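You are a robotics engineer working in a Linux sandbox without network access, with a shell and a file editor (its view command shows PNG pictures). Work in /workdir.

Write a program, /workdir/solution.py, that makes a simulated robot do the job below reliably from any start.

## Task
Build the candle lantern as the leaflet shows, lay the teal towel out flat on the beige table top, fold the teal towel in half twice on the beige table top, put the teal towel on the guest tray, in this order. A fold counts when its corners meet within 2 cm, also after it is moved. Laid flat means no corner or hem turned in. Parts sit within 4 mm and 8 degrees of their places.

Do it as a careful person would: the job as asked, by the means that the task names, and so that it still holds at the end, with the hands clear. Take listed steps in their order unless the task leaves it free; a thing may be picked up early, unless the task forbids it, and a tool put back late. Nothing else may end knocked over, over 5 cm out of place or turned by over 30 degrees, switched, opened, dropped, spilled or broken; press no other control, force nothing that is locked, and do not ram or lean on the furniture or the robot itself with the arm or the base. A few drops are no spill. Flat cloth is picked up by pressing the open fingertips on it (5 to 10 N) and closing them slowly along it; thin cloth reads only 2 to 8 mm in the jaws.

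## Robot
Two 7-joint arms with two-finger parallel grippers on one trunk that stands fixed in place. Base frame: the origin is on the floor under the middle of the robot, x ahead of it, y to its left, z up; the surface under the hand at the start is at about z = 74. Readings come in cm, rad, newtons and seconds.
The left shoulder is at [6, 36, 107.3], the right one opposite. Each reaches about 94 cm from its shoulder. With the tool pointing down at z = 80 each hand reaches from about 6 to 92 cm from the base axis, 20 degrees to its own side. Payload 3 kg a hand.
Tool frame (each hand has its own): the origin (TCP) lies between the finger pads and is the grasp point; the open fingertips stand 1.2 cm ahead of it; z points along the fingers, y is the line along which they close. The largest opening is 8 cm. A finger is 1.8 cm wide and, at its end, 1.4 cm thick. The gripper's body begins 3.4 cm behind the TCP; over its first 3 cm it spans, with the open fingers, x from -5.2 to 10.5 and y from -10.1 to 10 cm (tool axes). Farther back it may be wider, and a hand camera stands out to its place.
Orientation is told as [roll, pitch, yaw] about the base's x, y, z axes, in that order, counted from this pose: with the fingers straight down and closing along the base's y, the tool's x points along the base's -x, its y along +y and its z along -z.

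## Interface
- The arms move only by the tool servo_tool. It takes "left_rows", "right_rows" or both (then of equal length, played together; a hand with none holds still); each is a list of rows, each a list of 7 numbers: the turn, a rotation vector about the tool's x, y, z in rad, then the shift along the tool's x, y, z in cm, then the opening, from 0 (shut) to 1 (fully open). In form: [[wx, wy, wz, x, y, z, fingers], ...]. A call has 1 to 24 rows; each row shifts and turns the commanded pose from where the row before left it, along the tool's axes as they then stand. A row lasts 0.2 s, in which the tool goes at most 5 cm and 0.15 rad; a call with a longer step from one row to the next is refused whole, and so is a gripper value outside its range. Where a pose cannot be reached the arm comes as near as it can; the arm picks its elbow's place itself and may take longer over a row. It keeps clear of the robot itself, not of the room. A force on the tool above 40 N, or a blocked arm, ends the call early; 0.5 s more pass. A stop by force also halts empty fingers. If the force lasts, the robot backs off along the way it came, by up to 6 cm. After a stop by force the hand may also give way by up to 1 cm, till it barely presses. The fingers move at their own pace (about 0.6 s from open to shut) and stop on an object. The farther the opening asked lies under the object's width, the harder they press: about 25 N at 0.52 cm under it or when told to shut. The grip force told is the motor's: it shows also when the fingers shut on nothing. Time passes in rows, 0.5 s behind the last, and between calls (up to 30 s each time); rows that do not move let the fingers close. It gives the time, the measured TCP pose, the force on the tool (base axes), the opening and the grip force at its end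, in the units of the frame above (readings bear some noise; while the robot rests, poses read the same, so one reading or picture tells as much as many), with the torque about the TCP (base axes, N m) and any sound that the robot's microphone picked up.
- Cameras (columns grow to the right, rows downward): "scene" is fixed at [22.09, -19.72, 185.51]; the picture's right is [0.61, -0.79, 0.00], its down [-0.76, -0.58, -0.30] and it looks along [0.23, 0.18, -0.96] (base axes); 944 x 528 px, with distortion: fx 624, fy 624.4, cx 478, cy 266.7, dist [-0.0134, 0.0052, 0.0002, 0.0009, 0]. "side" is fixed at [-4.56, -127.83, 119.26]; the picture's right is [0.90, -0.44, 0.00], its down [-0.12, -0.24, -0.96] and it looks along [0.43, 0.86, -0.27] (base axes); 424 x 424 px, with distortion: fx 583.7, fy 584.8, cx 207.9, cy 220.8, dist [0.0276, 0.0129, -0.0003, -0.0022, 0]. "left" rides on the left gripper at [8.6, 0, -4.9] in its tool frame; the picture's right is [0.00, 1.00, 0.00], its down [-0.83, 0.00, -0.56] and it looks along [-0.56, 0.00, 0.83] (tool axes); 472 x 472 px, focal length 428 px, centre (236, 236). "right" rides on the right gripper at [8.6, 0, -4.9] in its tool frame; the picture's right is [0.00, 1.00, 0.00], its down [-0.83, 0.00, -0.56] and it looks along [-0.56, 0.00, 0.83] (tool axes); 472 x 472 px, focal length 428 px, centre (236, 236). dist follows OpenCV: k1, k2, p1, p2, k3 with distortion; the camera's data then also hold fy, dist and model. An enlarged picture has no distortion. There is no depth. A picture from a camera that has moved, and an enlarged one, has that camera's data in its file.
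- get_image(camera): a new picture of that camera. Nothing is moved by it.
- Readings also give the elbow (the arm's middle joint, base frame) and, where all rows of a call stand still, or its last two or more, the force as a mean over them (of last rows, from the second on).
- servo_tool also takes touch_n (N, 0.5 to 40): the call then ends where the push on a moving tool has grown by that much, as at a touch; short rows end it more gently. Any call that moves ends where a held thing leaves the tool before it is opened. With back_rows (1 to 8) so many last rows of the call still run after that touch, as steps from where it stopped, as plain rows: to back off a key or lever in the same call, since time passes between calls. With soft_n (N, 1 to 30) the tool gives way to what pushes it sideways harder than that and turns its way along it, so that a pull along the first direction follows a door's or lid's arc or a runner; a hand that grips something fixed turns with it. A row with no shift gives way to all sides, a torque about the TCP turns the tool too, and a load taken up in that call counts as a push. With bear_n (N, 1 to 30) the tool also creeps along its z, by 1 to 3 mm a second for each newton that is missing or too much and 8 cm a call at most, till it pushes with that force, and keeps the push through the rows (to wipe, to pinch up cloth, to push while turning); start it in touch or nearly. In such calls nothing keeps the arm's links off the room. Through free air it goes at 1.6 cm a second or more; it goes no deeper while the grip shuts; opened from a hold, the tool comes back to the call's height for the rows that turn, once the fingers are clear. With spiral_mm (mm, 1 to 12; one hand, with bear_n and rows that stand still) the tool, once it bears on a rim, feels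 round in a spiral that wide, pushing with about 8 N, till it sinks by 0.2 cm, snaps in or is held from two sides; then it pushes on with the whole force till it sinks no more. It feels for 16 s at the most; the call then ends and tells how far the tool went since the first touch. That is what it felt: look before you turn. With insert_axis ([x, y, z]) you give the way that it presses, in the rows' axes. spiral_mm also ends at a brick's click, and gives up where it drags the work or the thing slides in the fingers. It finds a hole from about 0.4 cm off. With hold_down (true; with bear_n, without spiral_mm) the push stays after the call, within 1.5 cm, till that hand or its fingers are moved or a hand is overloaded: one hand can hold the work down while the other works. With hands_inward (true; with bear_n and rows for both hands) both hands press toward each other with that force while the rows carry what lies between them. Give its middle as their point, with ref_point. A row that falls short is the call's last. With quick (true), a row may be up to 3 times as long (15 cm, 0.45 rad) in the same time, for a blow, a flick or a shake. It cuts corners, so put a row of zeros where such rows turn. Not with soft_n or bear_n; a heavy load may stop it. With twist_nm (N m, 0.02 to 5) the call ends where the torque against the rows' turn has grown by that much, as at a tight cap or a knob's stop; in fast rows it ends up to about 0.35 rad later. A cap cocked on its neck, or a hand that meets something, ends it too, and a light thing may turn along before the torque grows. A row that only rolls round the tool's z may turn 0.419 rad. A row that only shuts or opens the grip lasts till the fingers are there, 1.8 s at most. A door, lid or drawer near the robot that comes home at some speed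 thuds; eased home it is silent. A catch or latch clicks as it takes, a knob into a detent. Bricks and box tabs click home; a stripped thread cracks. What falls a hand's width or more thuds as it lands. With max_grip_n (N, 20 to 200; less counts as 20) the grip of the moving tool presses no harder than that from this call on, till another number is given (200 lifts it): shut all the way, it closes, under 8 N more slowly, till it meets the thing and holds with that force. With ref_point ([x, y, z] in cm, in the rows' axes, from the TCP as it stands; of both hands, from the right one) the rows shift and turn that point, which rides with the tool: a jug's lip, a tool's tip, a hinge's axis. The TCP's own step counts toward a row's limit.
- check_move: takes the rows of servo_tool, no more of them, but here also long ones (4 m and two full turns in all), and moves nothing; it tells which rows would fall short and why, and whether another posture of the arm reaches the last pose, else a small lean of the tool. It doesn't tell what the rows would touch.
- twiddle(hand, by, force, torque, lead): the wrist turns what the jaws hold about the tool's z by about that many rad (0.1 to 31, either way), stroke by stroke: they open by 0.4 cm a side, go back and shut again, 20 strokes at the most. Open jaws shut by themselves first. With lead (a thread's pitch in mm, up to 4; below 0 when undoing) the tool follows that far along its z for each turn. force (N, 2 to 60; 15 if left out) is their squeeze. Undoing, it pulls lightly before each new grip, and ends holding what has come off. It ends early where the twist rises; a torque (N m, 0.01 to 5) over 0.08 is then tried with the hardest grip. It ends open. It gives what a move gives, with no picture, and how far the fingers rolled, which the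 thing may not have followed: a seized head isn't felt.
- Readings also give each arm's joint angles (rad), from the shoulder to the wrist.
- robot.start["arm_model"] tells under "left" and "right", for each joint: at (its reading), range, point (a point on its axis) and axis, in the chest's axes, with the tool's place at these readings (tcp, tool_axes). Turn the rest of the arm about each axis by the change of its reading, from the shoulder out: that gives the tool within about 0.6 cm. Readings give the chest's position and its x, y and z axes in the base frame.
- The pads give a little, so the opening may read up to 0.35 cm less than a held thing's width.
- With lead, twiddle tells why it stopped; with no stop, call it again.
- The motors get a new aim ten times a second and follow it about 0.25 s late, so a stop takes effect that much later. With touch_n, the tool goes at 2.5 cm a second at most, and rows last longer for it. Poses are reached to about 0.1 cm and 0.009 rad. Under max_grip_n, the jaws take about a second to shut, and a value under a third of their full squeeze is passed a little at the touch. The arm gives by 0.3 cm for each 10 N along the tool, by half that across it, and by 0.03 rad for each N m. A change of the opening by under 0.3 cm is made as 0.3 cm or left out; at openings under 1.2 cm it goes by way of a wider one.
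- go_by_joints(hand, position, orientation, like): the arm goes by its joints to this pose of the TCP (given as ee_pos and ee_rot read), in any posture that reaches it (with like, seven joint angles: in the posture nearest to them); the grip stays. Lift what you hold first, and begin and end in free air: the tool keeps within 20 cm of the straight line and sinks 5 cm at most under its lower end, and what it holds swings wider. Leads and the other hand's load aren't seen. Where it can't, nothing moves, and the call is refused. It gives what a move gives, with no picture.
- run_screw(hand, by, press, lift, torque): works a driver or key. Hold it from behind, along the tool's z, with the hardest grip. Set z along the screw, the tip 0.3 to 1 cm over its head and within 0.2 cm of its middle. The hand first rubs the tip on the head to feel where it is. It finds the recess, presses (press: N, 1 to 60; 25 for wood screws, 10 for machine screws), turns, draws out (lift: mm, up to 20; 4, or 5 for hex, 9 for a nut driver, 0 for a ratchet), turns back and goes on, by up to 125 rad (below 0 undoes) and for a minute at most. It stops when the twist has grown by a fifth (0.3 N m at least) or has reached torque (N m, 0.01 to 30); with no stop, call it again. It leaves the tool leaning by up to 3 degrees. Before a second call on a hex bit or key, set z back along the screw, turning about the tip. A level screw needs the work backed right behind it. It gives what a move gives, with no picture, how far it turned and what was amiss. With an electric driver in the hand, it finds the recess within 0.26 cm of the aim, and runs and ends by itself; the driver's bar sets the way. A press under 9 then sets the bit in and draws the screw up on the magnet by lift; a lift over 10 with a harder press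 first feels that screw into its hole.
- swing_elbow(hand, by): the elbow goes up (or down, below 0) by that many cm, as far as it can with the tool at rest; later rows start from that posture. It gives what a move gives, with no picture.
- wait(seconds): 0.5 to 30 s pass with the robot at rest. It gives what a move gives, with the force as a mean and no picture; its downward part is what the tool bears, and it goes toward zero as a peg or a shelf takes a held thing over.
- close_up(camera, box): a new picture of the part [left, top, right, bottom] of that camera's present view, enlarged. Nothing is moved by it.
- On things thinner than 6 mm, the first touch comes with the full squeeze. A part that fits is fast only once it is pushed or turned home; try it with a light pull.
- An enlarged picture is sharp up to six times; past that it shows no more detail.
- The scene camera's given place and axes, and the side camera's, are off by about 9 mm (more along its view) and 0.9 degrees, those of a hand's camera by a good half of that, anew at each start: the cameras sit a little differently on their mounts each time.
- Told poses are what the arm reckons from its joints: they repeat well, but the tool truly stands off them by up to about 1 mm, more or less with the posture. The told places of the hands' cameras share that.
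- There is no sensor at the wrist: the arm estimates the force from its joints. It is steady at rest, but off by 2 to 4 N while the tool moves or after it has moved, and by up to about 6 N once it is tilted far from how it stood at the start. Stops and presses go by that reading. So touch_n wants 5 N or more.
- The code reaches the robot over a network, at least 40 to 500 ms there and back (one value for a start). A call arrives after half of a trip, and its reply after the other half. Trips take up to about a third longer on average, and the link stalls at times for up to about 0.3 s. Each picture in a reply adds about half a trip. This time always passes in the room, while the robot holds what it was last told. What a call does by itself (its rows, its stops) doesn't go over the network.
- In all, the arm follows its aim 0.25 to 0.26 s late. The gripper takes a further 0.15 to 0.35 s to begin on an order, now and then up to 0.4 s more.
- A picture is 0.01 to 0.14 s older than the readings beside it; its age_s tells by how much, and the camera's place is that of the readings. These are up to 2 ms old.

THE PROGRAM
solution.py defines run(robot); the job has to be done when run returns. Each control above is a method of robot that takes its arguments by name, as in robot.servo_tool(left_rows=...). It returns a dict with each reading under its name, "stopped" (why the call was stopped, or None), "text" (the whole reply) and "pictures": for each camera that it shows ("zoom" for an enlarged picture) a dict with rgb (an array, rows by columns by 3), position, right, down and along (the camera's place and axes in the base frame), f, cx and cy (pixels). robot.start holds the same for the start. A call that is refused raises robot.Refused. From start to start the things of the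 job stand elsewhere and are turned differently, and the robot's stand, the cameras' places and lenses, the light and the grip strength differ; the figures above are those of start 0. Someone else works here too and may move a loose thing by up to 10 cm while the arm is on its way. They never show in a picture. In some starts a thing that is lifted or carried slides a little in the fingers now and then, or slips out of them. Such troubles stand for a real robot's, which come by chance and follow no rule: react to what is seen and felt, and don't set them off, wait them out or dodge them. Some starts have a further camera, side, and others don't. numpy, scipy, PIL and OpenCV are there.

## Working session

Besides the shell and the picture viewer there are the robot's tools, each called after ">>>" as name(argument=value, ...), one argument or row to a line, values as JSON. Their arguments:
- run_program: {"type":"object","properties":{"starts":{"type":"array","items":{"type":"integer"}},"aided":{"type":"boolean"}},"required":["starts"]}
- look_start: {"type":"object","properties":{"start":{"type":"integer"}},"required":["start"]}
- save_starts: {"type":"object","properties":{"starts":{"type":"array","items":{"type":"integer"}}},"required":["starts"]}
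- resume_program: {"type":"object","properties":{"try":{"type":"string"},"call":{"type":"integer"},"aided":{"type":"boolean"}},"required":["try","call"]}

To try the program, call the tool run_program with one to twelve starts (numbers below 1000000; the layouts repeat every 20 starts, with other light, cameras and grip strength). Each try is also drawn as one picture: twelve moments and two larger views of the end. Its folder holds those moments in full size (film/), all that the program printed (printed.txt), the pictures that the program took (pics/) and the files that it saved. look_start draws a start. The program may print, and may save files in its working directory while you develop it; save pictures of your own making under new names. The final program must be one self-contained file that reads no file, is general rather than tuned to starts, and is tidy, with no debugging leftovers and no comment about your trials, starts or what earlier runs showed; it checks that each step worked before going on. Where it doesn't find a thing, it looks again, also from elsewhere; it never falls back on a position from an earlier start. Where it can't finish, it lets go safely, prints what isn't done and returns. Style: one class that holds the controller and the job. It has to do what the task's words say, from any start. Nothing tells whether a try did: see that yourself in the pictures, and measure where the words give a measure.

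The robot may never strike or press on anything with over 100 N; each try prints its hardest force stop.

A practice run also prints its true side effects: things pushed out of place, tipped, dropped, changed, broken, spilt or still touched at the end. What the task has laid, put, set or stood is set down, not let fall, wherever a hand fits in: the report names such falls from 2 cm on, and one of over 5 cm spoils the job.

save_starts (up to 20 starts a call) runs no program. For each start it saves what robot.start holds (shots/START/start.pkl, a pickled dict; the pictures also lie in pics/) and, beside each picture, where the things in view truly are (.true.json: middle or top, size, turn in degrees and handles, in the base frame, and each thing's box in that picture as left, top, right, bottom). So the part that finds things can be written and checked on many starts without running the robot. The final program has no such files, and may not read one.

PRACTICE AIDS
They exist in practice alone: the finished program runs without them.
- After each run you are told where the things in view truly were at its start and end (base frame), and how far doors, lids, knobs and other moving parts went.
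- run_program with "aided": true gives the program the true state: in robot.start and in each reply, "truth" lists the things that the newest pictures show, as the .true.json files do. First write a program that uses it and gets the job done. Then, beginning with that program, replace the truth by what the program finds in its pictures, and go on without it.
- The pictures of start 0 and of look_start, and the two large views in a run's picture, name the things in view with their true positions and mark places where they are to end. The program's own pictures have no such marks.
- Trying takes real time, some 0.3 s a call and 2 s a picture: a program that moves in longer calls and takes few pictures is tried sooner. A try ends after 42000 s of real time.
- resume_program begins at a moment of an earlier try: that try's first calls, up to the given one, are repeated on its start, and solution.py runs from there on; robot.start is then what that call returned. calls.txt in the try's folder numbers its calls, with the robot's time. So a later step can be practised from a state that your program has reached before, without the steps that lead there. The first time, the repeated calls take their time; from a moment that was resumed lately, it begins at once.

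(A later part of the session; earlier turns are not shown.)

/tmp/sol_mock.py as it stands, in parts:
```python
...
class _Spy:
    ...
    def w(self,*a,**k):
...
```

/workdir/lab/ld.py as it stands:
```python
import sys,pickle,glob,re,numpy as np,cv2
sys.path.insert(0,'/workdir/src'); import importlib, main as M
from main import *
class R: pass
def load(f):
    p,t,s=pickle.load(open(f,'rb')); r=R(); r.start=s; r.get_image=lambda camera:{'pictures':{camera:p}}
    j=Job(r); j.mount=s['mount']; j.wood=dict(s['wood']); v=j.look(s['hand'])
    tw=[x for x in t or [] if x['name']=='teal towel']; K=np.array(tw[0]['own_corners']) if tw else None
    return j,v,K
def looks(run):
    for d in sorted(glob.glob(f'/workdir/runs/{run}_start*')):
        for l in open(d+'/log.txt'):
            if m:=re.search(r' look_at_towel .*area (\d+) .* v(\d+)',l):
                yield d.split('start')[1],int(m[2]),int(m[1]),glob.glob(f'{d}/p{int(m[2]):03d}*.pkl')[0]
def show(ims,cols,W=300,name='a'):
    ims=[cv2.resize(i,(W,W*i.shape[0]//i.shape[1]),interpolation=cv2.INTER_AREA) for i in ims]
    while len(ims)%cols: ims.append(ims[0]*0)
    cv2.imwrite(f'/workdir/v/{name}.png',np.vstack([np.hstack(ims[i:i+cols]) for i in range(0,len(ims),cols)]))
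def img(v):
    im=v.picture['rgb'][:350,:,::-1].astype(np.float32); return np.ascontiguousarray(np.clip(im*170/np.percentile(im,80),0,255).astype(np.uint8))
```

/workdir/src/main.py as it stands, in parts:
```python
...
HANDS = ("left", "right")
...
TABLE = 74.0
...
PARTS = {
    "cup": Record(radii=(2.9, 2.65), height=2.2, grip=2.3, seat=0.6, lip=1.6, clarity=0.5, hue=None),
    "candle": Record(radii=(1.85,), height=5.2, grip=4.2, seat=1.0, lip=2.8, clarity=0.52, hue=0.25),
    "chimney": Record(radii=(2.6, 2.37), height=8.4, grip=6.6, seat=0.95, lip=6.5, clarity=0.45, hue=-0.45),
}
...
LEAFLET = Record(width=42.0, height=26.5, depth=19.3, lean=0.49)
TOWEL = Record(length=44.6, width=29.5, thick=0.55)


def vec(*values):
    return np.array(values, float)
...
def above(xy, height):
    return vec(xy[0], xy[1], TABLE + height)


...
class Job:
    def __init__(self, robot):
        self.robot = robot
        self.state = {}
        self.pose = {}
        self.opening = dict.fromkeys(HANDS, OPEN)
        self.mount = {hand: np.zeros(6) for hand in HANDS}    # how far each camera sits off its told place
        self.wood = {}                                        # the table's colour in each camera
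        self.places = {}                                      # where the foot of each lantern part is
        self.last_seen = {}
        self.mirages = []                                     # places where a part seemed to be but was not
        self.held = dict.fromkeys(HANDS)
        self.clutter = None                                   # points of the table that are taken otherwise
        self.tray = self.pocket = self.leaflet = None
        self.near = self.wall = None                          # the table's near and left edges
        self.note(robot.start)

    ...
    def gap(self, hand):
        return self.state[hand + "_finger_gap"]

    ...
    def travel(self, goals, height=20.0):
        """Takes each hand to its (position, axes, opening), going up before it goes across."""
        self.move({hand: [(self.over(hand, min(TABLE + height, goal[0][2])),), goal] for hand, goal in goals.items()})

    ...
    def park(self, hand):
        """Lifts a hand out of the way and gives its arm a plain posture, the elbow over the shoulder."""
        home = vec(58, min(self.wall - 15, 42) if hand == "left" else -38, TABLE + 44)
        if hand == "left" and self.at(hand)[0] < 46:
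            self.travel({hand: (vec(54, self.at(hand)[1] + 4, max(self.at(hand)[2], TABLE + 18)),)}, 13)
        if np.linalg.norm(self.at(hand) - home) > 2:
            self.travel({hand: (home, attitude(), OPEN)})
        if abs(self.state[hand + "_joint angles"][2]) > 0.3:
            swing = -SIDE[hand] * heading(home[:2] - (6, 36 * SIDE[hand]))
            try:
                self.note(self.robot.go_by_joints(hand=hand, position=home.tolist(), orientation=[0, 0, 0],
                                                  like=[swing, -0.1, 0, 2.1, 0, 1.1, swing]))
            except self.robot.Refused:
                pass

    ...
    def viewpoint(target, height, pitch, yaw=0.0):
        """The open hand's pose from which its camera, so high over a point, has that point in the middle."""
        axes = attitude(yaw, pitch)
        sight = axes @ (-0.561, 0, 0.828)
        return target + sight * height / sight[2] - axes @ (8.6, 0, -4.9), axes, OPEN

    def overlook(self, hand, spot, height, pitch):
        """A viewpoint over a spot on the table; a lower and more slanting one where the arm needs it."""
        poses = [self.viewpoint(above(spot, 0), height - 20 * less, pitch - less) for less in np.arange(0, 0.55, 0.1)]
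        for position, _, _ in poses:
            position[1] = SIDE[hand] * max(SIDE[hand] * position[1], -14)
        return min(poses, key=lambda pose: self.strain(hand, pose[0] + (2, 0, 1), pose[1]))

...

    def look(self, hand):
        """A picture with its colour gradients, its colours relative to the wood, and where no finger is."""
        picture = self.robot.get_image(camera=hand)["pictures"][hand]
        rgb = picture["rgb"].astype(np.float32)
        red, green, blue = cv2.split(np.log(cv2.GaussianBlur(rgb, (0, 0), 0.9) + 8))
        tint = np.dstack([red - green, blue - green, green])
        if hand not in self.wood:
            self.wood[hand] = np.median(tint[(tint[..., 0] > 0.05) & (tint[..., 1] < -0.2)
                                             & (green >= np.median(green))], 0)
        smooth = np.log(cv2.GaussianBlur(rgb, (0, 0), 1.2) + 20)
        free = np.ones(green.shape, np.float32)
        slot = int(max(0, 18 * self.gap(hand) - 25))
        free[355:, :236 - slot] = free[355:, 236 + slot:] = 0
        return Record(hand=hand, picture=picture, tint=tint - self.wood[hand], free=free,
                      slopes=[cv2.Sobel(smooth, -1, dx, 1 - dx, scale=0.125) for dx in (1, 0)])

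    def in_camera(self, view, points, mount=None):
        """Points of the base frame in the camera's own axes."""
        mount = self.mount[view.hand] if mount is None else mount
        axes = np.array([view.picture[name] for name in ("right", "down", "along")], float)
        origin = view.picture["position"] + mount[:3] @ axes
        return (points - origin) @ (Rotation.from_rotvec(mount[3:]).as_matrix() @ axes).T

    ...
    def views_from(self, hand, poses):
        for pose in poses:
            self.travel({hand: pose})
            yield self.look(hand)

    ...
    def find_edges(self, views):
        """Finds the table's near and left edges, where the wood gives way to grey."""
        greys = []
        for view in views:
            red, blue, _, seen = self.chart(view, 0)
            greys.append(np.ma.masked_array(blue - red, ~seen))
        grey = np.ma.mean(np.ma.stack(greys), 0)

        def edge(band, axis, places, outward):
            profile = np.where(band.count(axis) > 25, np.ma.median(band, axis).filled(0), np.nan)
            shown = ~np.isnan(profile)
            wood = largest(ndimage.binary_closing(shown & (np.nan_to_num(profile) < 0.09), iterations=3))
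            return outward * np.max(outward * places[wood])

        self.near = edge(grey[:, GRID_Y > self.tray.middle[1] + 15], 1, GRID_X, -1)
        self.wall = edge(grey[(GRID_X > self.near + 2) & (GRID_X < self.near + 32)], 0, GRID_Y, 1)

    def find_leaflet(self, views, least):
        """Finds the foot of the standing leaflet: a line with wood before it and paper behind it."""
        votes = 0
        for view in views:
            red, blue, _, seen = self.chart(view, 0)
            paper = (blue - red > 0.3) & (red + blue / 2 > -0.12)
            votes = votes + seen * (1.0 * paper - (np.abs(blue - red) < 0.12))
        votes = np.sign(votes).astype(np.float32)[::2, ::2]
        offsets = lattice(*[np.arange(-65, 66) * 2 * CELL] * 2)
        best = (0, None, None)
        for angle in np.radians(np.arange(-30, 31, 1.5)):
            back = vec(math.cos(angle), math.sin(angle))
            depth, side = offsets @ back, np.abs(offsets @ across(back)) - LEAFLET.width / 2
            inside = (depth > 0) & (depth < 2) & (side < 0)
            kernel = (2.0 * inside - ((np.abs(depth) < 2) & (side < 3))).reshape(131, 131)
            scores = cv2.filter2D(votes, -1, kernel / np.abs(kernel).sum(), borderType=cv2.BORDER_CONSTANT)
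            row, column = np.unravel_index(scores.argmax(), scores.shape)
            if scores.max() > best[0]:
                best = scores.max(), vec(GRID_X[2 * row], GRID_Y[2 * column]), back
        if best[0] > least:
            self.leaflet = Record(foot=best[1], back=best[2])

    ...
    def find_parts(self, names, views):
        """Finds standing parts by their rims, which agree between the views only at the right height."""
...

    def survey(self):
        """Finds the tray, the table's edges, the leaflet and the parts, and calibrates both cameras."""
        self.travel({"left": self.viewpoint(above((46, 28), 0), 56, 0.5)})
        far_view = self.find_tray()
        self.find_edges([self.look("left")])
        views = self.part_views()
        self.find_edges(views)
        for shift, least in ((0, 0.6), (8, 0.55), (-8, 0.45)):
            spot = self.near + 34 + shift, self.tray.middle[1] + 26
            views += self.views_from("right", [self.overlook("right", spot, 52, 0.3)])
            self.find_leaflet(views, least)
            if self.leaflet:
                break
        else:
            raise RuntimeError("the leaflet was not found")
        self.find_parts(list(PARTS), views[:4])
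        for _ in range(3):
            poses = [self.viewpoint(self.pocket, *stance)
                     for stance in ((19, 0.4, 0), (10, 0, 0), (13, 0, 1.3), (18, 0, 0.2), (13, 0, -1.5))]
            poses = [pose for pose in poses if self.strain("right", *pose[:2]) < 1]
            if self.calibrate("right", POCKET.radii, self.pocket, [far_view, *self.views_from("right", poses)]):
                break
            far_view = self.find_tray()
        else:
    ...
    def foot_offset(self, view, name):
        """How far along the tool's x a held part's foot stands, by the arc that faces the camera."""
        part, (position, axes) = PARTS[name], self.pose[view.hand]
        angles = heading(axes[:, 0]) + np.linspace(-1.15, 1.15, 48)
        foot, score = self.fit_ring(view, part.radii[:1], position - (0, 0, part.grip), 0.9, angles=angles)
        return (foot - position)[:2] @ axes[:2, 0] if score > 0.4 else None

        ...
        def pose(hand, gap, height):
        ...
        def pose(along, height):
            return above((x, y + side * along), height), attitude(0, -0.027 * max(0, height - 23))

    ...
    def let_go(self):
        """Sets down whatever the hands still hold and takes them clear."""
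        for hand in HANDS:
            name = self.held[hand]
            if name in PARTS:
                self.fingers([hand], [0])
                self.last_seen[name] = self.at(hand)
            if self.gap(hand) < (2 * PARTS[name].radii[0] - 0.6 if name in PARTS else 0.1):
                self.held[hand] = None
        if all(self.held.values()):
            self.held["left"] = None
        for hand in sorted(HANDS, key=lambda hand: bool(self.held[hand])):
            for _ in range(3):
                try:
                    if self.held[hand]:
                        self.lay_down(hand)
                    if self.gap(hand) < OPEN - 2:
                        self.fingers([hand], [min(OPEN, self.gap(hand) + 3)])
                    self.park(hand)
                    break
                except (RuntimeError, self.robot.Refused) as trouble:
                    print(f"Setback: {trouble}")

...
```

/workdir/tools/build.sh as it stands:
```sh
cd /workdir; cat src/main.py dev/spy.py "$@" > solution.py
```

View /workdir/runs/050_start508/film.png

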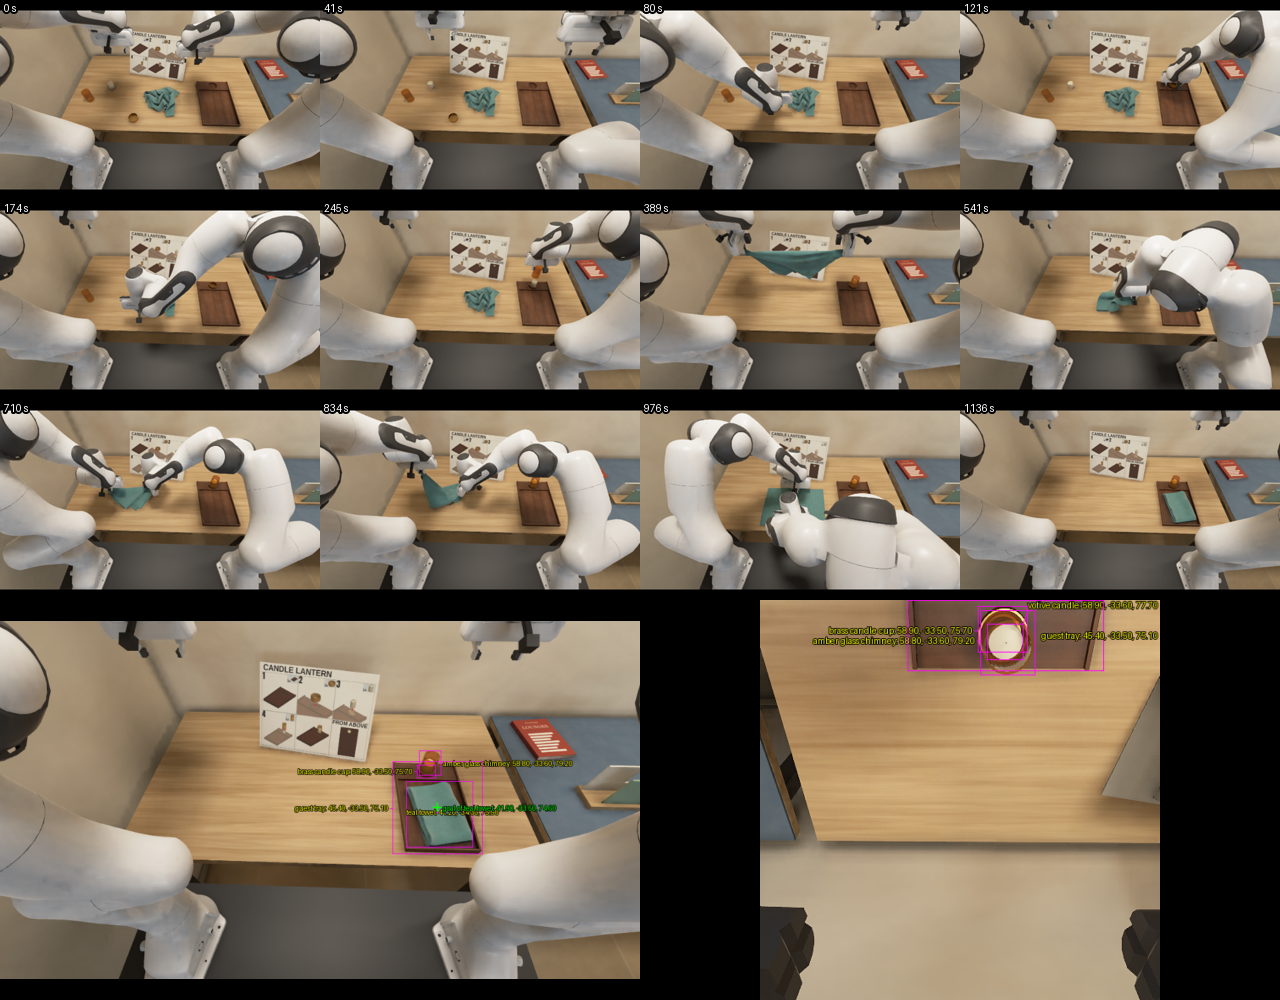

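```bash
cd /workdir; python3 - <<'EOF'
s=open('src/main.py').read()
def rep(a,b,n=1):
    global s
    assert s.count(a)==n,(a,s.count(a))
    s=s.replace(a,b)
rep('''TOWEL = Record(length=44.6, width=29.5, thick=0.55)
''','''TOWEL = Record(length=44.6, width=29.5, thick=0.55)
WOOD = (0.2, -0.35)                             # the table's log red and blue over green, as a rule
WHITE = math.log(258)                           # a colour above this is overexposed
''')
rep('''        self.mount = {hand: np.zeros(6) for hand in HANDS}    # how far each camera sits off its told place
        self.wood = {}                                        # the table's colour in each camera
''','''        self.mount = {}                                       # how far each camera sits off its told place
        self.wood = {}                                        # the table's colour in each camera
        self.dazzled = set()                                  # the cameras in which the table is overexposed
''')
rep('''min(self.wall - 15, 42) if hand == "left" else -38''','''min((self.wall or 50) - 15, 42) if hand == "left" else -38''')
a=s.index('    def look(self, hand):'); b=s.index('    def in_camera(')
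s=s[:a]+'''    def look(self, camera):
        """A picture with its colour gradients, its colours relative to the wood, and where no finger is.
        What is overexposed in a dazzled camera counts as wood."""
        picture = self.robot.get_image(camera=camera)["pictures"][camera]
        rgb = picture["rgb"].astype(np.float32)
        red, green, blue = cv2.split(np.log(cv2.GaussianBlur(rgb, (0, 0), 0.9) + 8))
        tint = np.dstack([red - green, blue - green, green])
        if camera not in self.wood:
            wood = (tint[..., 0] > 0.05) & (tint[..., 1] < -0.2) & (green >= np.median(green))
            if np.mean(red > WHITE) > 0.25 or not wood.any():
                self.dazzled.add(camera)
            self.wood[camera] = (*WOOD, WHITE) if camera in self.dazzled else np.median(tint[wood], 0)
        tint -= self.wood[camera]
        if camera in self.dazzled:
            tint[red > WHITE] = 0
        smooth = np.log(cv2.GaussianBlur(rgb, (0, 0), 1.2) + 20)
        free = np.ones(green.shape, np.float32)
        if camera in HANDS:
            slot = int(max(0, 18 * self.gap(camera) - 25))
            free[355:, :236 - slot] = free[355:, 236 + slot:] = 0
        return Record(camera=camera, picture=picture, tint=tint, free=free,
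                      slopes=[cv2.Sobel(smooth, -1, dx, 1 - dx, scale=0.125) for dx in (1, 0)])

    def undazzled(self, views):
        """The views that tell wood from white and grey; the scene camera stands in for the others."""
        clear = [view for view in views if view.camera not in self.dazzled]
        return clear if len(clear) == len(views) else [*clear, self.look("scene")]

'''+s[b:]
rep('''        mount = self.mount[view.hand] if mount is None else mount
''','''        mount = self.mount.get(view.camera, np.zeros(6)) if mount is None else mount
''')
rep('self.pose[view.hand]','self.pose[view.camera]')
rep('''        greys = []
        for view in views:''','''        greys = []
        for view in self.undazzled(views):''')
rep('''        votes = 0
        for view in views:''','''        votes = 0
        for view in self.undazzled(views):''')
rep('''            return outward * np.max(outward * places[wood])
''','''            if not wood.any():
                raise RuntimeError("the table's edges were not found")
            return outward * np.max(outward * places[wood])
''')
open('src/main.py','w').write(s)
EOF
grep -n "\.hand\b" src/main.py dev/spy.py lab/ld.py
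cat > lab/sc.py <<'EOF'
import sys,pickle,json,glob,numpy as np,runpy,math
from types import SimpleNamespace as R
M=runpy.run_path('/workdir/src/main.py'); Job=M['Job']
class Rob:
    def __init__(s,st): s.start=st
    def get_image(s,camera): return s.start
out=[]
for d in sorted(glob.glob('/workdir/shots/*'),key=lambda d:int(d.split('/')[-1])):
    st=pickle.load(open(d+'/start.pkl','rb'))
    T={t['name']+('_top' if 'top' in t else ''):t for f in glob.glob(f'{d}/pics/*.true.json') for t in json.load(open(f))['things']}
    tr=T['guest tray']['centre']; cx,cy=tr[0]+13,tr[1]+34.5
    j=Job(Rob(st)); j.tray=R(middle=np.array(tr[:2])); v=j.look('scene')
    try: j.find_edges([v])
    except RuntimeError as e: print(d,e); continue
    j.find_leaflet([v],0.0); L=T['leaflet']; a=math.radians(L['yaw']+90); n=np.array([math.cos(a),math.sin(a)]); F=np.array(L['centre'][:2])-9.65*n
    e=(j.near-(cx-35),j.wall-(cy+65),*(j.leaflet.foot-F)); out.append(e)
    if np.abs(e).max()>3.5: print(d.split('/')[-1],np.round(e,1),np.round(j.wood['scene'],2),j.dazzled)
out=np.array(out); print(len(out),np.median(out,0).round(2),np.percentile(out,[5,95],axis=0).round(1))
EOF
python3 lab/sc.py
```

```text
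0 [-3.6  0.8  0.   0.1] [ 0.19 -0.34  5.16] set()
1 [ -2.2 -18.    2.7 -12.8] [ 0.2  -0.34  5.02] set()
2 [-6.4  0.   0.7 -0.6] [ 0.13 -0.3   5.22] set()
3 [ 4.2 -2.6 -0.8  7.7] [ 0.18 -0.3   5.04] set()
4 [28.   9.2 37.  -9.6] [ 0.15 -0.25  4.97] set()
5 [-22.2 -58.6 -46.7 -33.3] [ 0.17 -0.23  5.11] set()
6 [ 30.8 -67.8  -0.6   1. ] [ 0.15 -0.3   5.06] set()
7 [-8.2 -5.2  1.4  3.2] [ 0.18 -0.32  5.17] set()
8 [ -6.4 -68.2 -11.3 -44.3] [ 0.19 -0.31  5.1 ] set()
9 [ 24.4 -79.6  -0.8   1.1] [ 0.17 -0.28  5.12] set()
10 [ 12.4 -17.   -0.4  -1. ] [ 0.17 -0.32  5.21] set()
11 [24.   1.8 -1.5  2. ] [ 0.18 -0.31  5.07] set()
13 [ 13.6  -3.2  22.4 -47.4] [ 0.21 -0.33  5.08] set()Traceback (most recent call last):
  File "/workdir/lab/sc.py", line 15, in <module>
    j.find_leaflet([v],0.0); L=T['leaflet']; a=math.radians(L['yaw']+90); n=np.array([math.cos(a),math.sin(a)]); F=np.array(L['centre'][:2])-9.65*n
                               ~^^^^^^^^^^^
KeyError: 'leaflet'
```

```bash
cd /workdir; cp src/main_v11.py src/main.py; python3 - <<'EOF'
s=open('src/main.py').read()
def rep(a,b,n=1):
    global s
    assert s.count(a)==n,(a,s.count(a))
    s=s.replace(a,b)
rep('''TOWEL = Record(length=44.6, width=29.5, thick=0.55)
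''','''TOWEL = Record(length=44.6, width=29.5, thick=0.55)
WOOD = (0.2, -0.35)                             # the wood's red and blue over its green, as logarithms
WHITE = math.log(258)                           # a colour above this is overexposed
''')
rep('''        self.wood = {}                                        # the table's colour in each camera
''','''        self.wood = {}                                        # the table's colour in each camera
        self.dazzled = set()                                  # the hands whose cameras overexpose the table
''')
rep('''min(self.wall - 15, 42) if hand == "left" else -38, TABLE + 44)''','''min(self.wall - 15 if self.wall else 36, 42) if hand == "left" else -38, TABLE + 44)''')
rep('''            self.wood[hand] = np.median(tint[(tint[..., 0] > 0.05) & (tint[..., 1] < -0.2)
                                             & (green >= np.median(green))], 0)
''','''            wood = (tint[..., 0] > 0.05) & (tint[..., 1] < -0.2) & (green >= np.median(green))
            if np.mean(green > WHITE) > 0.15 or wood.mean() < 0.01:
                self.dazzled.add(hand)
            self.wood[hand] = (*WOOD, WHITE) if hand in self.dazzled else np.median(tint[wood], 0)
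        tint -= self.wood[hand]
        if hand in self.dazzled:
            tint[red > WHITE, 0] = 0
''')
rep('tint=tint - self.wood[hand], free=free','tint=tint, free=free')
rep('''            return outward * np.max(outward * places[wood])
''','''            if not wood.any():
                raise RuntimeError("the table's edges were not found")
            return outward * np.max(outward * places[wood])
''')
rep('''    def survey(self):''','''    def side_views(self):
        """Views of the left part of the table that the right hand takes from its own side."""
        self.park("left")
        views = list(self.views_from("right", [self.viewpoint(above((x, 33), 0), 48, 0, 1.5) for x in (56, 44)]))
        self.travel({"right": self.overlook("right", self.tray.middle, 52, 0.3)})
        return views

    def survey(self):''')
rep('''        self.find_edges([self.look("left")])
        views = self.part_views()
        self.find_edges(views)
''','''        first_view = self.look("left")
        stand_ins = self.side_views() if "left" in self.dazzled else []
        self.find_edges(stand_ins or [first_view])
        part_views = self.part_views()
        views = list(stand_ins or part_views)
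        self.find_edges(views)
''')
rep('self.find_parts(list(PARTS), views[:4])','self.find_parts(list(PARTS), part_views + stand_ins)')
rep('''            except (RuntimeError, self.robot.Refused) as trouble:
                print(f"Not done:''','''            except Exception as trouble:
                print(f"Not done:''')
open('src/main.py','w').write(s)
EOF
diff src/main_v11.py src/main.py; awk 'length>120' src/main.py
cat > lab/wd.py <<'EOF'
import glob,cv2,numpy as np,math
for f in sorted(glob.glob('/workdir/runs/050_start*/pics/00[34]_*.png')):
    rgb=cv2.imread(f)[...,::-1].astype(np.float32)
    red,green,blue=cv2.split(np.log(cv2.GaussianBlur(rgb,(0,0),0.9)+8))
    wood=(red-green>.05)&(blue-green<-.2)&(green>=np.median(green))
    print(f[-28:],round(wood.mean(),3),round(np.mean(green>math.log(258)),3),round(np.mean(red>math.log(258)),3))
import pickle
W=[]
for f in sorted(glob.glob('/workdir/runs/04*_start*/p00[12]_*.pkl')):
    rgb=pickle.load(open(f,'rb'))[0]['rgb'].astype(np.float32)
    red,green,blue=cv2.split(np.log(cv2.GaussianBlur(rgb,(0,0),0.9)+8))
    wood=(red-green>.05)&(blue-green<-.2)&(green>=np.median(green))
    W.append((round(float(wood.mean()),3),round(float(np.mean(green>math.log(258))),3),round(float(np.mean(red>math.log(258))),3),f[14:]))
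print(len(W),sorted(W)[:5],sorted(W,key=lambda w:-w[2])[:5])
EOF
python3 lab/wd.py | tail -12
```

```text
36a37,38
> WOOD = (0.2, -0.35)                             # the wood's red and blue over its green, as logarithms
> WHITE = math.log(258)                           # a colour above this is overexposed
124a127
>         self.dazzled = set()                                  # the hands whose cameras overexpose the table
227c230
<         home = vec(58, min(self.wall - 15, 42) if hand == "left" else -38, TABLE + 44)
---
>         home = vec(58, min(self.wall - 15 if self.wall else 36, 42) if hand == "left" else -38, TABLE + 44)
300,301c303,309
<             self.wood[hand] = np.median(tint[(tint[..., 0] > 0.05) & (tint[..., 1] < -0.2)
<                                              & (green >= np.median(green))], 0)
---
>             wood = (tint[..., 0] > 0.05) & (tint[..., 1] < -0.2) & (green >= np.median(green))
>             if np.mean(green > WHITE) > 0.15 or wood.mean() < 0.01:
>                 self.dazzled.add(hand)
>             self.wood[hand] = (*WOOD, WHITE) if hand in self.dazzled else np.median(tint[wood], 0)
>         tint -= self.wood[hand]
>         if hand in self.dazzled:
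>             tint[red > WHITE, 0] = 0
306c314
<         return Record(hand=hand, picture=picture, tint=tint - self.wood[hand], free=free,
---
>         return Record(hand=hand, picture=picture, tint=tint, free=free,
432a441,442
>             if not wood.any():
>                 raise RuntimeError("the table's edges were not found")
544a555,561
>     def side_views(self):
>         """Views of the left part of the table that the right hand takes from its own side."""
>         self.park("left")
>         views = list(self.views_from("right", [self.viewpoint(above((x, 33), 0), 48, 0, 1.5) for x in (56, 44)]))
>         self.travel({"right": self.overlook("right", self.tray.middle, 52, 0.3)})
>         return views
> 
549,550c566,570
<         self.find_edges([self.look("left")])
<         views = self.part_views()
---
>         first_view = self.look("left")
>         stand_ins = self.side_views() if "left" in self.dazzled else []
>         self.find_edges(stand_ins or [first_view])
>         part_views = self.part_views()
>         views = list(stand_ins or part_views)
560c580
<         self.find_parts(list(PARTS), views[:4])
---
>         self.find_parts(list(PARTS), part_views + stand_ins)
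1389c1409
<             except (RuntimeError, self.robot.Refused) as trouble:
---
>             except Exception as trouble:
0_start510/pics/004_left.png 0.476 0.0 0.0
_start512/pics/003_right.png 0.471 0.0 0.0
0_start512/pics/004_left.png 0.468 0.0 0.0
_start513/pics/003_right.png 0.432 0.0 0.0
0_start513/pics/004_left.png 0.477 0.0 0.0
_start515/pics/003_right.png 0.45 0.0 0.0
0_start515/pics/004_left.png 0.0 0.585 0.723
_start518/pics/003_right.png 0.432 0.0 0.0
0_start518/pics/004_left.png 0.492 0.004 0.004
_start519/pics/003_right.png 0.482 0.0 0.0
0_start519/pics/004_left.png 0.449 0.0 0.0
216 [(0.402, 0.0, 0.0, '040_start44/p002_survey_l.pkl'), (0.404, 0.0, 0.0, '043_start114/p001_find_tray_r.pkl'), (0.405, 0.0, 0.0, '044_start124/p002_survey_l.pkl'), (0.405, 0.0, 0.0, '048_start304/p002_survey_l.pkl'), (0.406, 0.0, 0.0, '043_start113/p001_find_tray_r.pkl')] [(0.496, 0.0, 0.489, '048_start304/p001_find_tray_r.pkl'), (0.461, 0.0, 0.195, '041_start78/p001_find_tray_r.pkl'), (0.468, 0.0, 0.124, '046_start199/p001_find_tray_r.pkl'), (0.466, 0.0, 0.083, '046_start169/p002_survey_l.pkl'), (0.456, 0.0, 0.013, '040_start49/p002_survey_l.pkl')]
```

```bash
cd /workdir; cp src/main.py solution.py; cp src/main.py src/main_v12.py; timeout 280 python3 tools/mock.py 2 2>&1 | tail -5 | cut -c1-200
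sed 's/if np.mean(green > WHITE) > 0.15 or/if hand == "left" or/' solution.py > /tmp/daz.py; SOL=/tmp/daz.py timeout 280 python3 tools/mock.py 15 2>&1 | tail -8 | cut -c1-200
```

```text
The chimney stands in its seat.
The towel lies flat, 44.6 by 29.6 cm.
The folded towel's corners meet within 1.0 cm.
The folded towel's corners meet within 0.9 cm.
Done: the lantern is built and the folded towel lies on the tray.
The cup stands in its seat.
The candle stands in its seat.
The chimney stands in its seat.
The towel lies flat, 44.6 by 29.6 cm.
The folded towel's corners meet within 0.9 cm.
The folded towel's corners meet within 0.9 cm.
Done: the lantern is built and the folded towel lies on the tray.
```

>>> run_program(
  starts=[515,521,523,525,527,528,531,532,534,535,536,537],
  aided=false,
)

```text
start 515: the program ran to its end; ended at 546 s after 475 calls; force stops 0; side effects: none; picture: runs/056_start515/film.png
truly, at the start (base frame, cm): brass candle cup middle [52.6, 32.7, 75.1], turned 36.0 degrees; votive candle middle [59.1, 41.0, 76.7], turned 94.0 degrees; amber glass chimney middle [72.5, 33.5, 78.2], turned -124.0 degrees; teal towel middle [56.8, -3.9, 75.9], its own corners [[50.5, -0.8, 74.3], [60.2, 9.0, 75.1], [65.2, -15.9, 74.3], [43.7, -15.6, 74.3]], 33% lying open; beige table top top [73.4, 1.0, 74.0], turned -90.0 degrees; guest tray top [56.9, -33.5, 74.6], turned -90.0 degrees; guest tray middle [60.4, -33.5, 75.1], turned -90.0 degrees
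truly, at the end (base frame, cm): brass candle cup middle [73.8, -33.5, 75.7], turned 36.0 degrees; votive candle middle [59.1, 41.0, 76.7], turned 94.0 degrees; amber glass chimney middle [72.5, 33.5, 78.2], turned -124.0 degrees; teal towel middle [56.8, -3.9, 75.9], its own corners [[50.5, -0.8, 74.3], [60.2, 9.0, 75.1], [65.2, -15.9, 74.3], [43.7, -15.6, 74.3]], 33% lying open; beige table top top [73.4, 1.0, 74.0], turned -90.0 degrees; guest tray top [56.9, -33.5, 74.6], turned -90.0 degrees; guest tray middle [60.4, -33.5, 75.1], turned -90.0 degrees
The cup stands in its seat.
Setback: the candle was not found
Setback: the candle was not found
Setback: the candle was not found
Setback: the fingers missed the candle
Setback: the candle was not found
Setback: the candle was not found
Setback: the fingers missed the candle
Setback: the candle was not found
Not done: the lantern and the towel (the candle could not be put in its place).

start 521: the program ran to its end; ended at 952 s after 368 calls; force stops 0; side effects: none; picture: runs/056_start521/film.png
truly, at the start (base frame, cm): brass candle cup middle [36.4, 31.9, 75.1], turned 126.0 degrees; votive candle middle [48.8, 30.5, 76.7], turned -69.0 degrees; amber glass chimney middle [63.9, 37.5, 78.2], turned 77.0 degrees; teal towel middle [49.1, -7.9, 76.0], its own corners [[45.3, -1.7, 74.3], [59.5, 0.4, 74.8], [49.1, -21.9, 74.3], [38.0, -3.1, 75.2]], 29% lying open; beige table top top [63.4, -9.0, 74.0], turned -90.0 degrees; guest tray top [46.9, -43.5, 74.6], turned -90.0 degrees; guest tray middle [50.4, -43.5, 75.1], turned -90.0 degrees; leaflet middle [81.0, 9.7, 87.3], turned -75.0 degrees
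truly, at the end (base frame, cm): brass candle cup middle [63.9, -43.4, 75.7], turned 126.0 degrees; votive candle middle [63.9, -43.4, 77.7], turned -76.0 degrees; amber glass chimney middle [63.9, -43.5, 79.2], turned 89.0 degrees; teal towel middle [46.6, -43.4, 75.9], its own corners [[57.4, -37.8, 77.6], [57.5, -38.0, 74.9], [57.9, -37.8, 75.7], [57.9, -37.1, 76.5]], 25% lying open; beige table top top [63.4, -9.0, 74.0], turned -90.0 degrees; guest tray top [46.8, -43.5, 74.6], turned -90.0 degrees; guest tray middle [50.4, -43.5, 75.1], turned -90.0 degrees
The cup stands in its seat.
Setback: the candle is no longer where it was
The candle stands in its seat.
The chimney stands in its seat.
The towel lies flat, 45.1 by 30.5 cm.
Setback: the folded towel measures 24.0 by 18.1 cm
The towel lies flat, 44.8 by 30.6 cm.
The folded towel's corners meet within 1.4 cm.
The folded towel's corners meet within 1.1 cm.
Done: the lantern is built and the folded towel lies on the tray.

start 523: the program ran to its end; ended at 495 s after 264 calls; force stops 0; side effects: none; picture: runs/056_start523/film.png
truly, at the start (base frame, cm): brass candle cup middle [50.6, 40.7, 75.1], turned 177.0 degrees; votive candle middle [66.5, 25.8, 76.7], turned 173.0 degrees; amber glass chimney middle [48.2, 25.6, 78.2], turned -119.0 degrees; teal towel middle [63.6, -11.4, 76.0], its own corners [[57.9, -7.9, 74.3], [67.7, 1.0, 74.7], [70.7, -23.5, 74.3], [51.0, -14.4, 74.6]], 28% lying open; beige table top top [73.4, -9.0, 74.0], turned -90.0 degrees; guest tray top [56.9, -43.5, 74.6], turned -90.0 degrees; guest tray middle [60.4, -43.5, 75.1], turned -90.0 degrees; leaflet middle [85.2, 2.9, 87.3], turned -91.0 degrees
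truly, at the end (base frame, cm): brass candle cup middle [74.0, -43.6, 75.7], turned -170.0 degrees; votive candle middle [74.0, -43.6, 77.7], turned 171.0 degrees; amber glass chimney middle [73.9, -43.5, 79.2], turned -119.0 degrees; teal towel middle [56.4, -44.4, 75.9], its own corners [[65.1, -34.5, 76.2], [65.9, -35.8, 75.4], [65.2, -36.0, 74.9], [64.6, -35.7, 78.2]], 26% lying open; beige table top top [73.4, -9.0, 74.0], turned -90.0 degrees; guest tray top [56.9, -43.5, 74.6], turned -90.0 degrees; guest tray middle [60.4, -43.5, 75.1], turned -90.0 degrees
The cup stands in its seat.
The candle stands in its seat.
The chimney stands in its seat.
The towel lies flat, 44.8 by 30.3 cm.
The folded towel's corners meet within 1.5 cm.
The folded towel's corners meet within 1.4 cm.
Done: the lantern is built and the folded towel lies on the tray.

start 525: the program ran to its end; ended at 530 s after 265 calls; force stops 0; side effects: none; picture: runs/056_start525/film.png
truly, at the start (base frame, cm): brass candle cup middle [53.2, 52.3, 75.1], turned 73.0 degrees; votive candle middle [55.9, 35.4, 76.7], turned -8.0 degrees; amber glass chimney middle [45.7, 32.8, 78.2], turned -49.0 degrees; teal towel middle [61.1, -0.5, 75.9], its own corners [[54.0, 1.8, 74.3], [62.8, 13.3, 75.3], [72.0, -10.6, 74.3], [52.0, -15.5, 74.3]], 33% lying open; beige table top top [73.4, -4.0, 74.0], turned -90.0 degrees; guest tray top [56.9, -38.5, 74.6], turned -90.0 degrees; guest tray middle [60.4, -38.5, 75.1], turned -90.0 degrees; leaflet middle [89.9, -3.2, 87.3], turned -93.0 degrees
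truly, at the end (base frame, cm): brass candle cup middle [73.9, -38.4, 75.7], turned -16.0 degrees; votive candle middle [74.0, -38.3, 77.7], turned -9.0 degrees; amber glass chimney middle [73.9, -38.3, 79.2], turned -49.0 degrees; teal towel middle [55.4, -38.6, 76.0], its own corners [[65.2, -30.1, 76.3], [65.2, -30.8, 75.5], [64.9, -31.0, 74.9], [64.7, -31.4, 77.5]], 24% lying open; beige table top top [73.4, -4.0, 74.0], turned -90.0 degrees; guest tray top [56.9, -38.5, 74.6], turned -90.0 degrees; guest tray middle [60.5, -38.5, 75.1], turned -90.0 degrees
The cup stands in its seat.
The candle stands in its seat.
The chimney stands in its seat.
The towel lies flat, 45.0 by 30.5 cm.
The folded towel's corners meet within 1.2 cm.
The folded towel's corners meet within 1.4 cm.
Done: the lantern is built and the folded towel lies on the tray.

start 527: the program ran to its end; ended at 992 s after 440 calls; force stops 0; side effects: none; picture: runs/056_start527/film.png
truly, at the start (base frame, cm): brass candle cup middle [59.7, 17.0, 75.1], turned -93.0 degrees; votive candle middle [41.7, 44.0, 76.7], turned 171.0 degrees; amber glass chimney middle [46.7, 36.1, 78.2], turned 180.0 degrees; teal towel middle [53.8, -9.6, 75.9], its own corners [[49.5, -3.7, 74.3], [62.4, 0.8, 76.3], [55.7, -24.1, 74.3], [37.8, -14.4, 74.3]], 31% lying open; beige table top top [68.4, -4.0, 74.0], turned -90.0 degrees; guest tray top [51.9, -38.5, 74.6], turned -90.0 degrees; guest tray middle [55.4, -38.5, 75.1], turned -90.0 degrees; leaflet middle [87.8, -5.0, 87.3], turned -91.0 degrees
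truly, at the end (base frame, cm): brass candle cup middle [68.9, -38.6, 75.7], turned -94.0 degrees; votive candle middle [68.8, -38.7, 77.7], turned -133.0 degrees; amber glass chimney middle [68.9, -38.6, 79.2], turned -180.0 degrees; teal towel middle [50.8, -38.7, 75.9], its own corners [[59.7, -30.5, 75.0], [59.8, -31.0, 78.0], [60.6, -30.2, 76.2], [60.0, -30.5, 75.6]], 25% lying open; beige table top top [68.4, -4.0, 74.0], turned -90.0 degrees; guest tray top [51.9, -38.5, 74.6], turned -90.0 degrees; guest tray middle [55.4, -38.5, 75.1], turned -90.0 degrees
The cup stands in its seat.
The candle stands in its seat.
The chimney stands in its seat.
The towel lies flat, 45.0 by 30.4 cm.
Setback: the towel slipped out of the fingers
The towel lies flat, 44.9 by 30.3 cm.
The folded towel's corners meet within 1.7 cm.
The folded towel's corners meet within 1.0 cm.
Done: the lantern is built and the folded towel lies on the tray.

start 528: the program ran to its end; ended at 784 s after 344 calls; force stops 0; side effects: none; picture: runs/056_start528/film.png
truly, at the start (base frame, cm): brass candle cup middle [31.5, 19.7, 75.1], turned 111.0 degrees; votive candle middle [56.5, 39.3, 76.7], turned -73.0 degrees; amber glass chimney middle [45.5, 51.8, 78.2], turned -46.0 degrees; teal towel middle [45.7, 2.8, 75.9], its own corners [[39.6, 6.0, 74.3], [48.4, 15.4, 74.8], [53.3, -9.6, 74.3], [33.1, -0.5, 75.0]], 29% lying open; beige table top top [58.4, 1.0, 74.0], turned -90.0 degrees; guest tray top [41.9, -33.5, 74.6], turned -90.0 degrees; guest tray middle [45.4, -33.5, 75.1], turned -90.0 degrees; leaflet middle [77.3, 6.5, 87.3], turned -101.0 degrees
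truly, at the end (base frame, cm): brass candle cup middle [59.0, -33.3, 75.7], turned 106.0 degrees; votive candle middle [59.0, -33.2, 77.7], turned -73.0 degrees; amber glass chimney middle [59.0, -33.2, 79.2], turned -45.0 degrees; teal towel middle [41.2, -34.5, 76.0], its own corners [[52.0, -26.8, 77.1], [51.1, -29.6, 74.9], [51.3, -28.5, 75.3], [52.0, -25.7, 74.9]], 27% lying open; beige table top top [58.4, 1.0, 74.0], turned -90.0 degrees; guest tray top [41.9, -33.4, 74.6], turned -90.0 degrees; guest tray middle [45.4, -33.4, 75.1], turned -90.0 degrees
The cup stands in its seat.
The candle stands in its seat.
The chimney stands in its seat.
The towel lies flat, 44.9 by 30.1 cm.
Setback: the folded towel measures 23.0 by 18.3 cm
The towel lies flat, 44.9 by 30.5 cm.
The folded towel's corners meet within 1.3 cm.
The folded towel's corners meet within 1.3 cm.
Done: the lantern is built and the folded towel lies on the tray.

start 531: the program ran to its end; ended at 1436 s after 619 calls; force stops 0; side effects: none; picture: runs/056_start531/film.png
truly, at the start (base frame, cm): brass candle cup middle [45.1, 34.3, 75.1], turned 75.0 degrees; votive candle middle [57.8, 26.4, 76.7], turned -149.0 degrees; amber glass chimney middle [74.9, 35.8, 78.2], turned -176.0 degrees; teal towel middle [54.7, 2.2, 76.1], its own corners [[48.8, 5.8, 74.3], [58.1, 14.7, 74.6], [61.9, -9.6, 74.3], [43.1, 1.2, 74.8]], 28% lying open; beige table top top [68.4, 1.0, 74.0], turned -90.0 degrees; guest tray top [51.9, -33.5, 74.6], turned -90.0 degrees; guest tray middle [55.4, -33.5, 75.1], turned -90.0 degrees
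truly, at the end (base frame, cm): brass candle cup middle [69.7, -33.3, 75.7], turned 75.0 degrees; votive candle middle [69.7, -33.3, 77.7], turned -150.0 degrees; amber glass chimney middle [69.7, -33.4, 79.2], turned -165.0 degrees; teal towel middle [51.9, -31.6, 75.9], its own corners [[61.0, -24.1, 78.1], [60.8, -23.2, 74.9], [61.2, -23.2, 75.4], [61.1, -22.6, 77.0]], 26% lying open; beige table top top [68.4, 1.0, 74.0], turned -90.0 degrees; guest tray top [52.7, -33.3, 74.6], turned -90.0 degrees; guest tray middle [56.2, -33.3, 75.1], turned -90.0 degrees
Setback: the cup does not go into its seat
The cup stands in its seat.
The candle stands in its seat.
The chimney stands in its seat.
The towel lies flat, 45.2 by 30.1 cm.
Setback: stopped in row 12 (left hand): the arm was blocked (arm near the other arm); the commanded pose is now the measured one
The towel lies flat, 44.7 by 30.2 cm.
The folded towel's corners meet within 1.5 cm.
The folded towel's corners meet within 1.5 cm.
Done: the lantern is built and the folded towel lies on the tray.

start 532: the program ran to its end; ended at 606 s after 301 calls; force stops 0; side effects: none; picture: runs/056_start532/film.png
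truly, at the start (base frame, cm): brass candle cup middle [50.3, 28.3, 75.1], turned -128.0 degrees; votive candle middle [53.5, 47.1, 76.7], turned 121.0 degrees; amber glass chimney middle [62.3, 39.9, 78.2], turned 136.0 degrees; teal towel middle [60.5, -1.6, 76.0], its own corners [[54.4, 1.8, 74.3], [64.3, 10.9, 74.8], [69.2, -14.7, 74.3], [48.2, -5.3, 74.6]], 30% lying open; beige table top top [68.4, -4.0, 74.0], turned -90.0 degrees; guest tray top [51.9, -38.5, 74.6], turned -90.0 degrees; guest tray middle [55.4, -38.5, 75.1], turned -90.0 degrees; leaflet middle [86.6, -6.3, 87.3], turned -84.0 degrees
truly, at the end (base frame, cm): brass candle cup middle [68.8, -38.6, 75.7], turned -127.0 degrees; votive candle middle [68.9, -38.6, 77.7], turned 133.0 degrees; amber glass chimney middle [68.9, -38.6, 79.2], turned 135.0 degrees; teal towel middle [51.5, -38.9, 75.9], its own corners [[62.3, -31.5, 76.4], [62.1, -31.9, 75.4], [61.3, -31.7, 74.9], [61.6, -32.4, 77.7]], 25% lying open; beige table top top [68.4, -4.0, 74.0], turned -90.0 degrees; guest tray top [51.9, -38.5, 74.6], turned -90.0 degrees; guest tray middle [55.4, -38.5, 75.1], turned -90.0 degrees
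The cup stands in its seat.
The candle stands in its seat.
The chimney stands in its seat.
The towel lies flat, 44.7 by 30.4 cm.
The folded towel's corners meet within 1.5 cm.
The folded towel's corners meet within 1.2 cm.
Done: the lantern is built and the folded towel lies on the tray.

start 534: the program ran to its end; ended at 691 s after 306 calls; force stops 0; side effects: none; picture: runs/056_start534/film.png
truly, at the start (base frame, cm): brass candle cup middle [54.2, 28.6, 75.1], turned -85.0 degrees; votive candle middle [71.6, 33.5, 76.7], turned 105.0 degrees; amber glass chimney middle [69.9, 23.5, 78.2], turned -22.0 degrees; teal towel middle [70.1, -18.7, 76.0], its own corners [[66.2, -13.2, 74.3], [80.2, -9.8, 75.0], [71.9, -34.5, 74.3], [56.8, -17.1, 77.0]], 30% lying open; beige table top top [78.4, -14.0, 74.0], turned -90.0 degrees; guest tray top [61.9, -48.5, 74.6], turned -90.0 degrees; guest tray middle [65.4, -48.5, 75.1], turned -90.0 degrees; leaflet middle [96.0, -10.1, 87.3], turned -90.0 degrees
truly, at the end (base frame, cm): brass candle cup middle [79.0, -48.4, 75.7], turned -80.0 degrees; votive candle middle [79.1, -48.3, 77.7], turned -168.0 degrees; amber glass chimney middle [78.9, -48.5, 79.2], turned -20.0 degrees; teal towel middle [61.6, -47.4, 75.9], its own corners [[72.6, -40.3, 76.1], [72.7, -41.0, 75.5], [71.9, -41.2, 74.9], [71.7, -41.1, 76.7]], 26% lying open; beige table top top [78.4, -14.0, 74.0], turned -90.0 degrees; guest tray top [61.9, -48.4, 74.6], turned -90.0 degrees
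The cup stands in its seat.
The candle stands in its seat.
The chimney stands in its seat.
The towel lies flat, 44.9 by 30.1 cm.
The folded towel's corners meet within 1.2 cm.
The folded towel's corners meet within 1.2 cm.
Done: the lantern is built and the folded towel lies on the tray.

start 535: the program ran to its end; ended at 639 s after 290 calls; force stops 0; side effects: none; picture: runs/056_start535/film.png
truly, at the start (base frame, cm): brass candle cup middle [52.6, 32.7, 75.1], turned 36.0 degrees; votive candle middle [59.1, 41.0, 76.7], turned 94.0 degrees; amber glass chimney middle [72.5, 33.5, 78.2], turned -124.0 degrees; teal towel middle [56.8, -3.9, 75.9], its own corners [[50.5, -0.8, 74.3], [60.2, 9.0, 75.1], [65.2, -15.9, 74.3], [43.7, -15.6, 74.3]], 33% lying open; beige table top top [73.4, 1.0, 74.0], turned -90.0 degrees; guest tray top [56.9, -33.5, 74.6], turned -90.0 degrees; guest tray middle [60.4, -33.5, 75.1], turned -90.0 degrees
truly, at the end (base frame, cm): brass candle cup middle [74.2, -33.6, 75.7], turned 25.0 degrees; votive candle middle [74.2, -33.6, 77.7], turned 94.0 degrees; amber glass chimney middle [74.1, -33.6, 79.2], turned -123.0 degrees; teal towel middle [56.4, -34.2, 75.9], its own corners [[67.6, -27.0, 76.3], [67.2, -27.3, 75.6], [66.2, -27.5, 74.9], [67.3, -28.6, 76.6]], 26% lying open; beige table top top [73.4, 1.0, 74.0], turned -90.0 degrees; guest tray top [57.2, -33.7, 74.6], turned -89.0 degrees; guest tray middle [60.7, -33.7, 75.1], turned -89.0 degrees
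Setback: stopped in row 8 (left hand): the held thing left the tool; the commanded pose is now the measured one
The cup stands in its seat.
The candle stands in its seat.
The chimney stands in its seat.
The towel lies flat, 44.6 by 30.2 cm.
The folded towel's corners meet within 1.4 cm.
The folded towel's corners meet within 1.5 cm.
Done: the lantern is built and the folded towel lies on the tray.

start 536: the program ran to its end; ended at 612 s after 294 calls; force stops 0; side effects: none; picture: runs/056_start536/film.png
truly, at the start (base frame, cm): brass candle cup middle [41.3, 46.2, 75.1], turned 93.0 degrees; votive candle middle [58.3, 35.6, 76.7], turned -162.0 degrees; amber glass chimney middle [39.0, 28.6, 78.2], turned -161.0 degrees; teal towel middle [64.4, -5.8, 76.1], its own corners [[58.0, -3.8, 74.3], [65.6, 7.1, 75.2], [75.4, -17.2, 74.3], [53.6, -10.0, 75.3]], 28% lying open; beige table top top [68.4, -4.0, 74.0], turned -90.0 degrees; guest tray top [51.9, -38.5, 74.6], turned -90.0 degrees; guest tray middle [55.4, -38.5, 75.1], turned -90.0 degrees; leaflet middle [87.6, 14.5, 87.3], turned -84.0 degrees
truly, at the end (base frame, cm): brass candle cup middle [68.9, -38.5, 75.7], turned 93.0 degrees; votive candle middle [69.0, -38.5, 77.7], turned -163.0 degrees; amber glass chimney middle [68.9, -38.5, 79.2], turned -162.0 degrees; teal towel middle [51.6, -38.5, 75.8], its own corners [[60.9, -29.6, 76.3], [60.9, -29.8, 75.5], [60.4, -29.8, 74.9], [60.8, -31.2, 78.3]], 26% lying open; beige table top top [68.4, -4.0, 74.0], turned -90.0 degrees; guest tray top [51.8, -38.5, 74.6], turned -90.0 degrees; guest tray middle [55.4, -38.5, 75.1], turned -90.0 degrees
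The cup stands in its seat.
The candle stands in its seat.
The chimney stands in its seat.
The towel lies flat, 44.8 by 30.6 cm.
The folded towel's corners meet within 1.5 cm.
The folded towel's corners meet within 1.4 cm.
Done: the lantern is built and the folded towel lies on the tray.

start 537: the program ran to its end; ended at 1006 s after 442 calls; force stops 0; side effects: none; picture: runs/056_start537/film.png
truly, at the start (base frame, cm): brass candle cup middle [71.8, 50.3, 75.1], turned -157.0 degrees; votive candle middle [49.8, 44.0, 76.7], turned 103.0 degrees; amber glass chimney middle [73.6, 34.1, 78.2], turned 46.0 degrees; teal towel middle [58.8, 0.0, 75.9], its own corners [[55.2, 6.3, 74.3], [69.2, 8.4, 75.6], [58.8, -14.1, 74.3], [43.2, -1.9, 74.3]], 31% lying open; guest tray top [51.9, -33.5, 74.6], turned -90.0 degrees; guest tray middle [55.4, -33.5, 75.1], turned -90.0 degrees
truly, at the end (base frame, cm): brass candle cup middle [68.8, -33.7, 75.7], turned -124.0 degrees; votive candle middle [68.8, -33.8, 77.7], turned 101.0 degrees; amber glass chimney middle [68.8, -33.7, 79.2], turned 79.0 degrees; teal towel middle [51.3, -34.0, 76.0], its own corners [[61.1, -26.5, 74.9], [60.1, -25.6, 77.2], [60.7, -25.1, 75.9], [61.5, -26.2, 75.6]], 25% lying open; beige table top top [68.4, 1.0, 74.0], turned -90.0 degrees; guest tray top [51.8, -33.6, 74.6], turned -90.0 degrees; guest tray middle [55.4, -33.6, 75.1], turned -90.0 degrees
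The cup stands in its seat.
The candle stands in its seat.
The chimney stands in its seat.
The towel lies flat, 45.0 by 30.3 cm.
Setback: the first fold is askew
Setback: the towel lies out of reach
The towel lies flat, 44.9 by 30.2 cm.
The folded towel's corners meet within 1.3 cm.
The folded towel's corners meet within 1.4 cm.
Done: the lantern is built and the folded towel lies on the tray.
```

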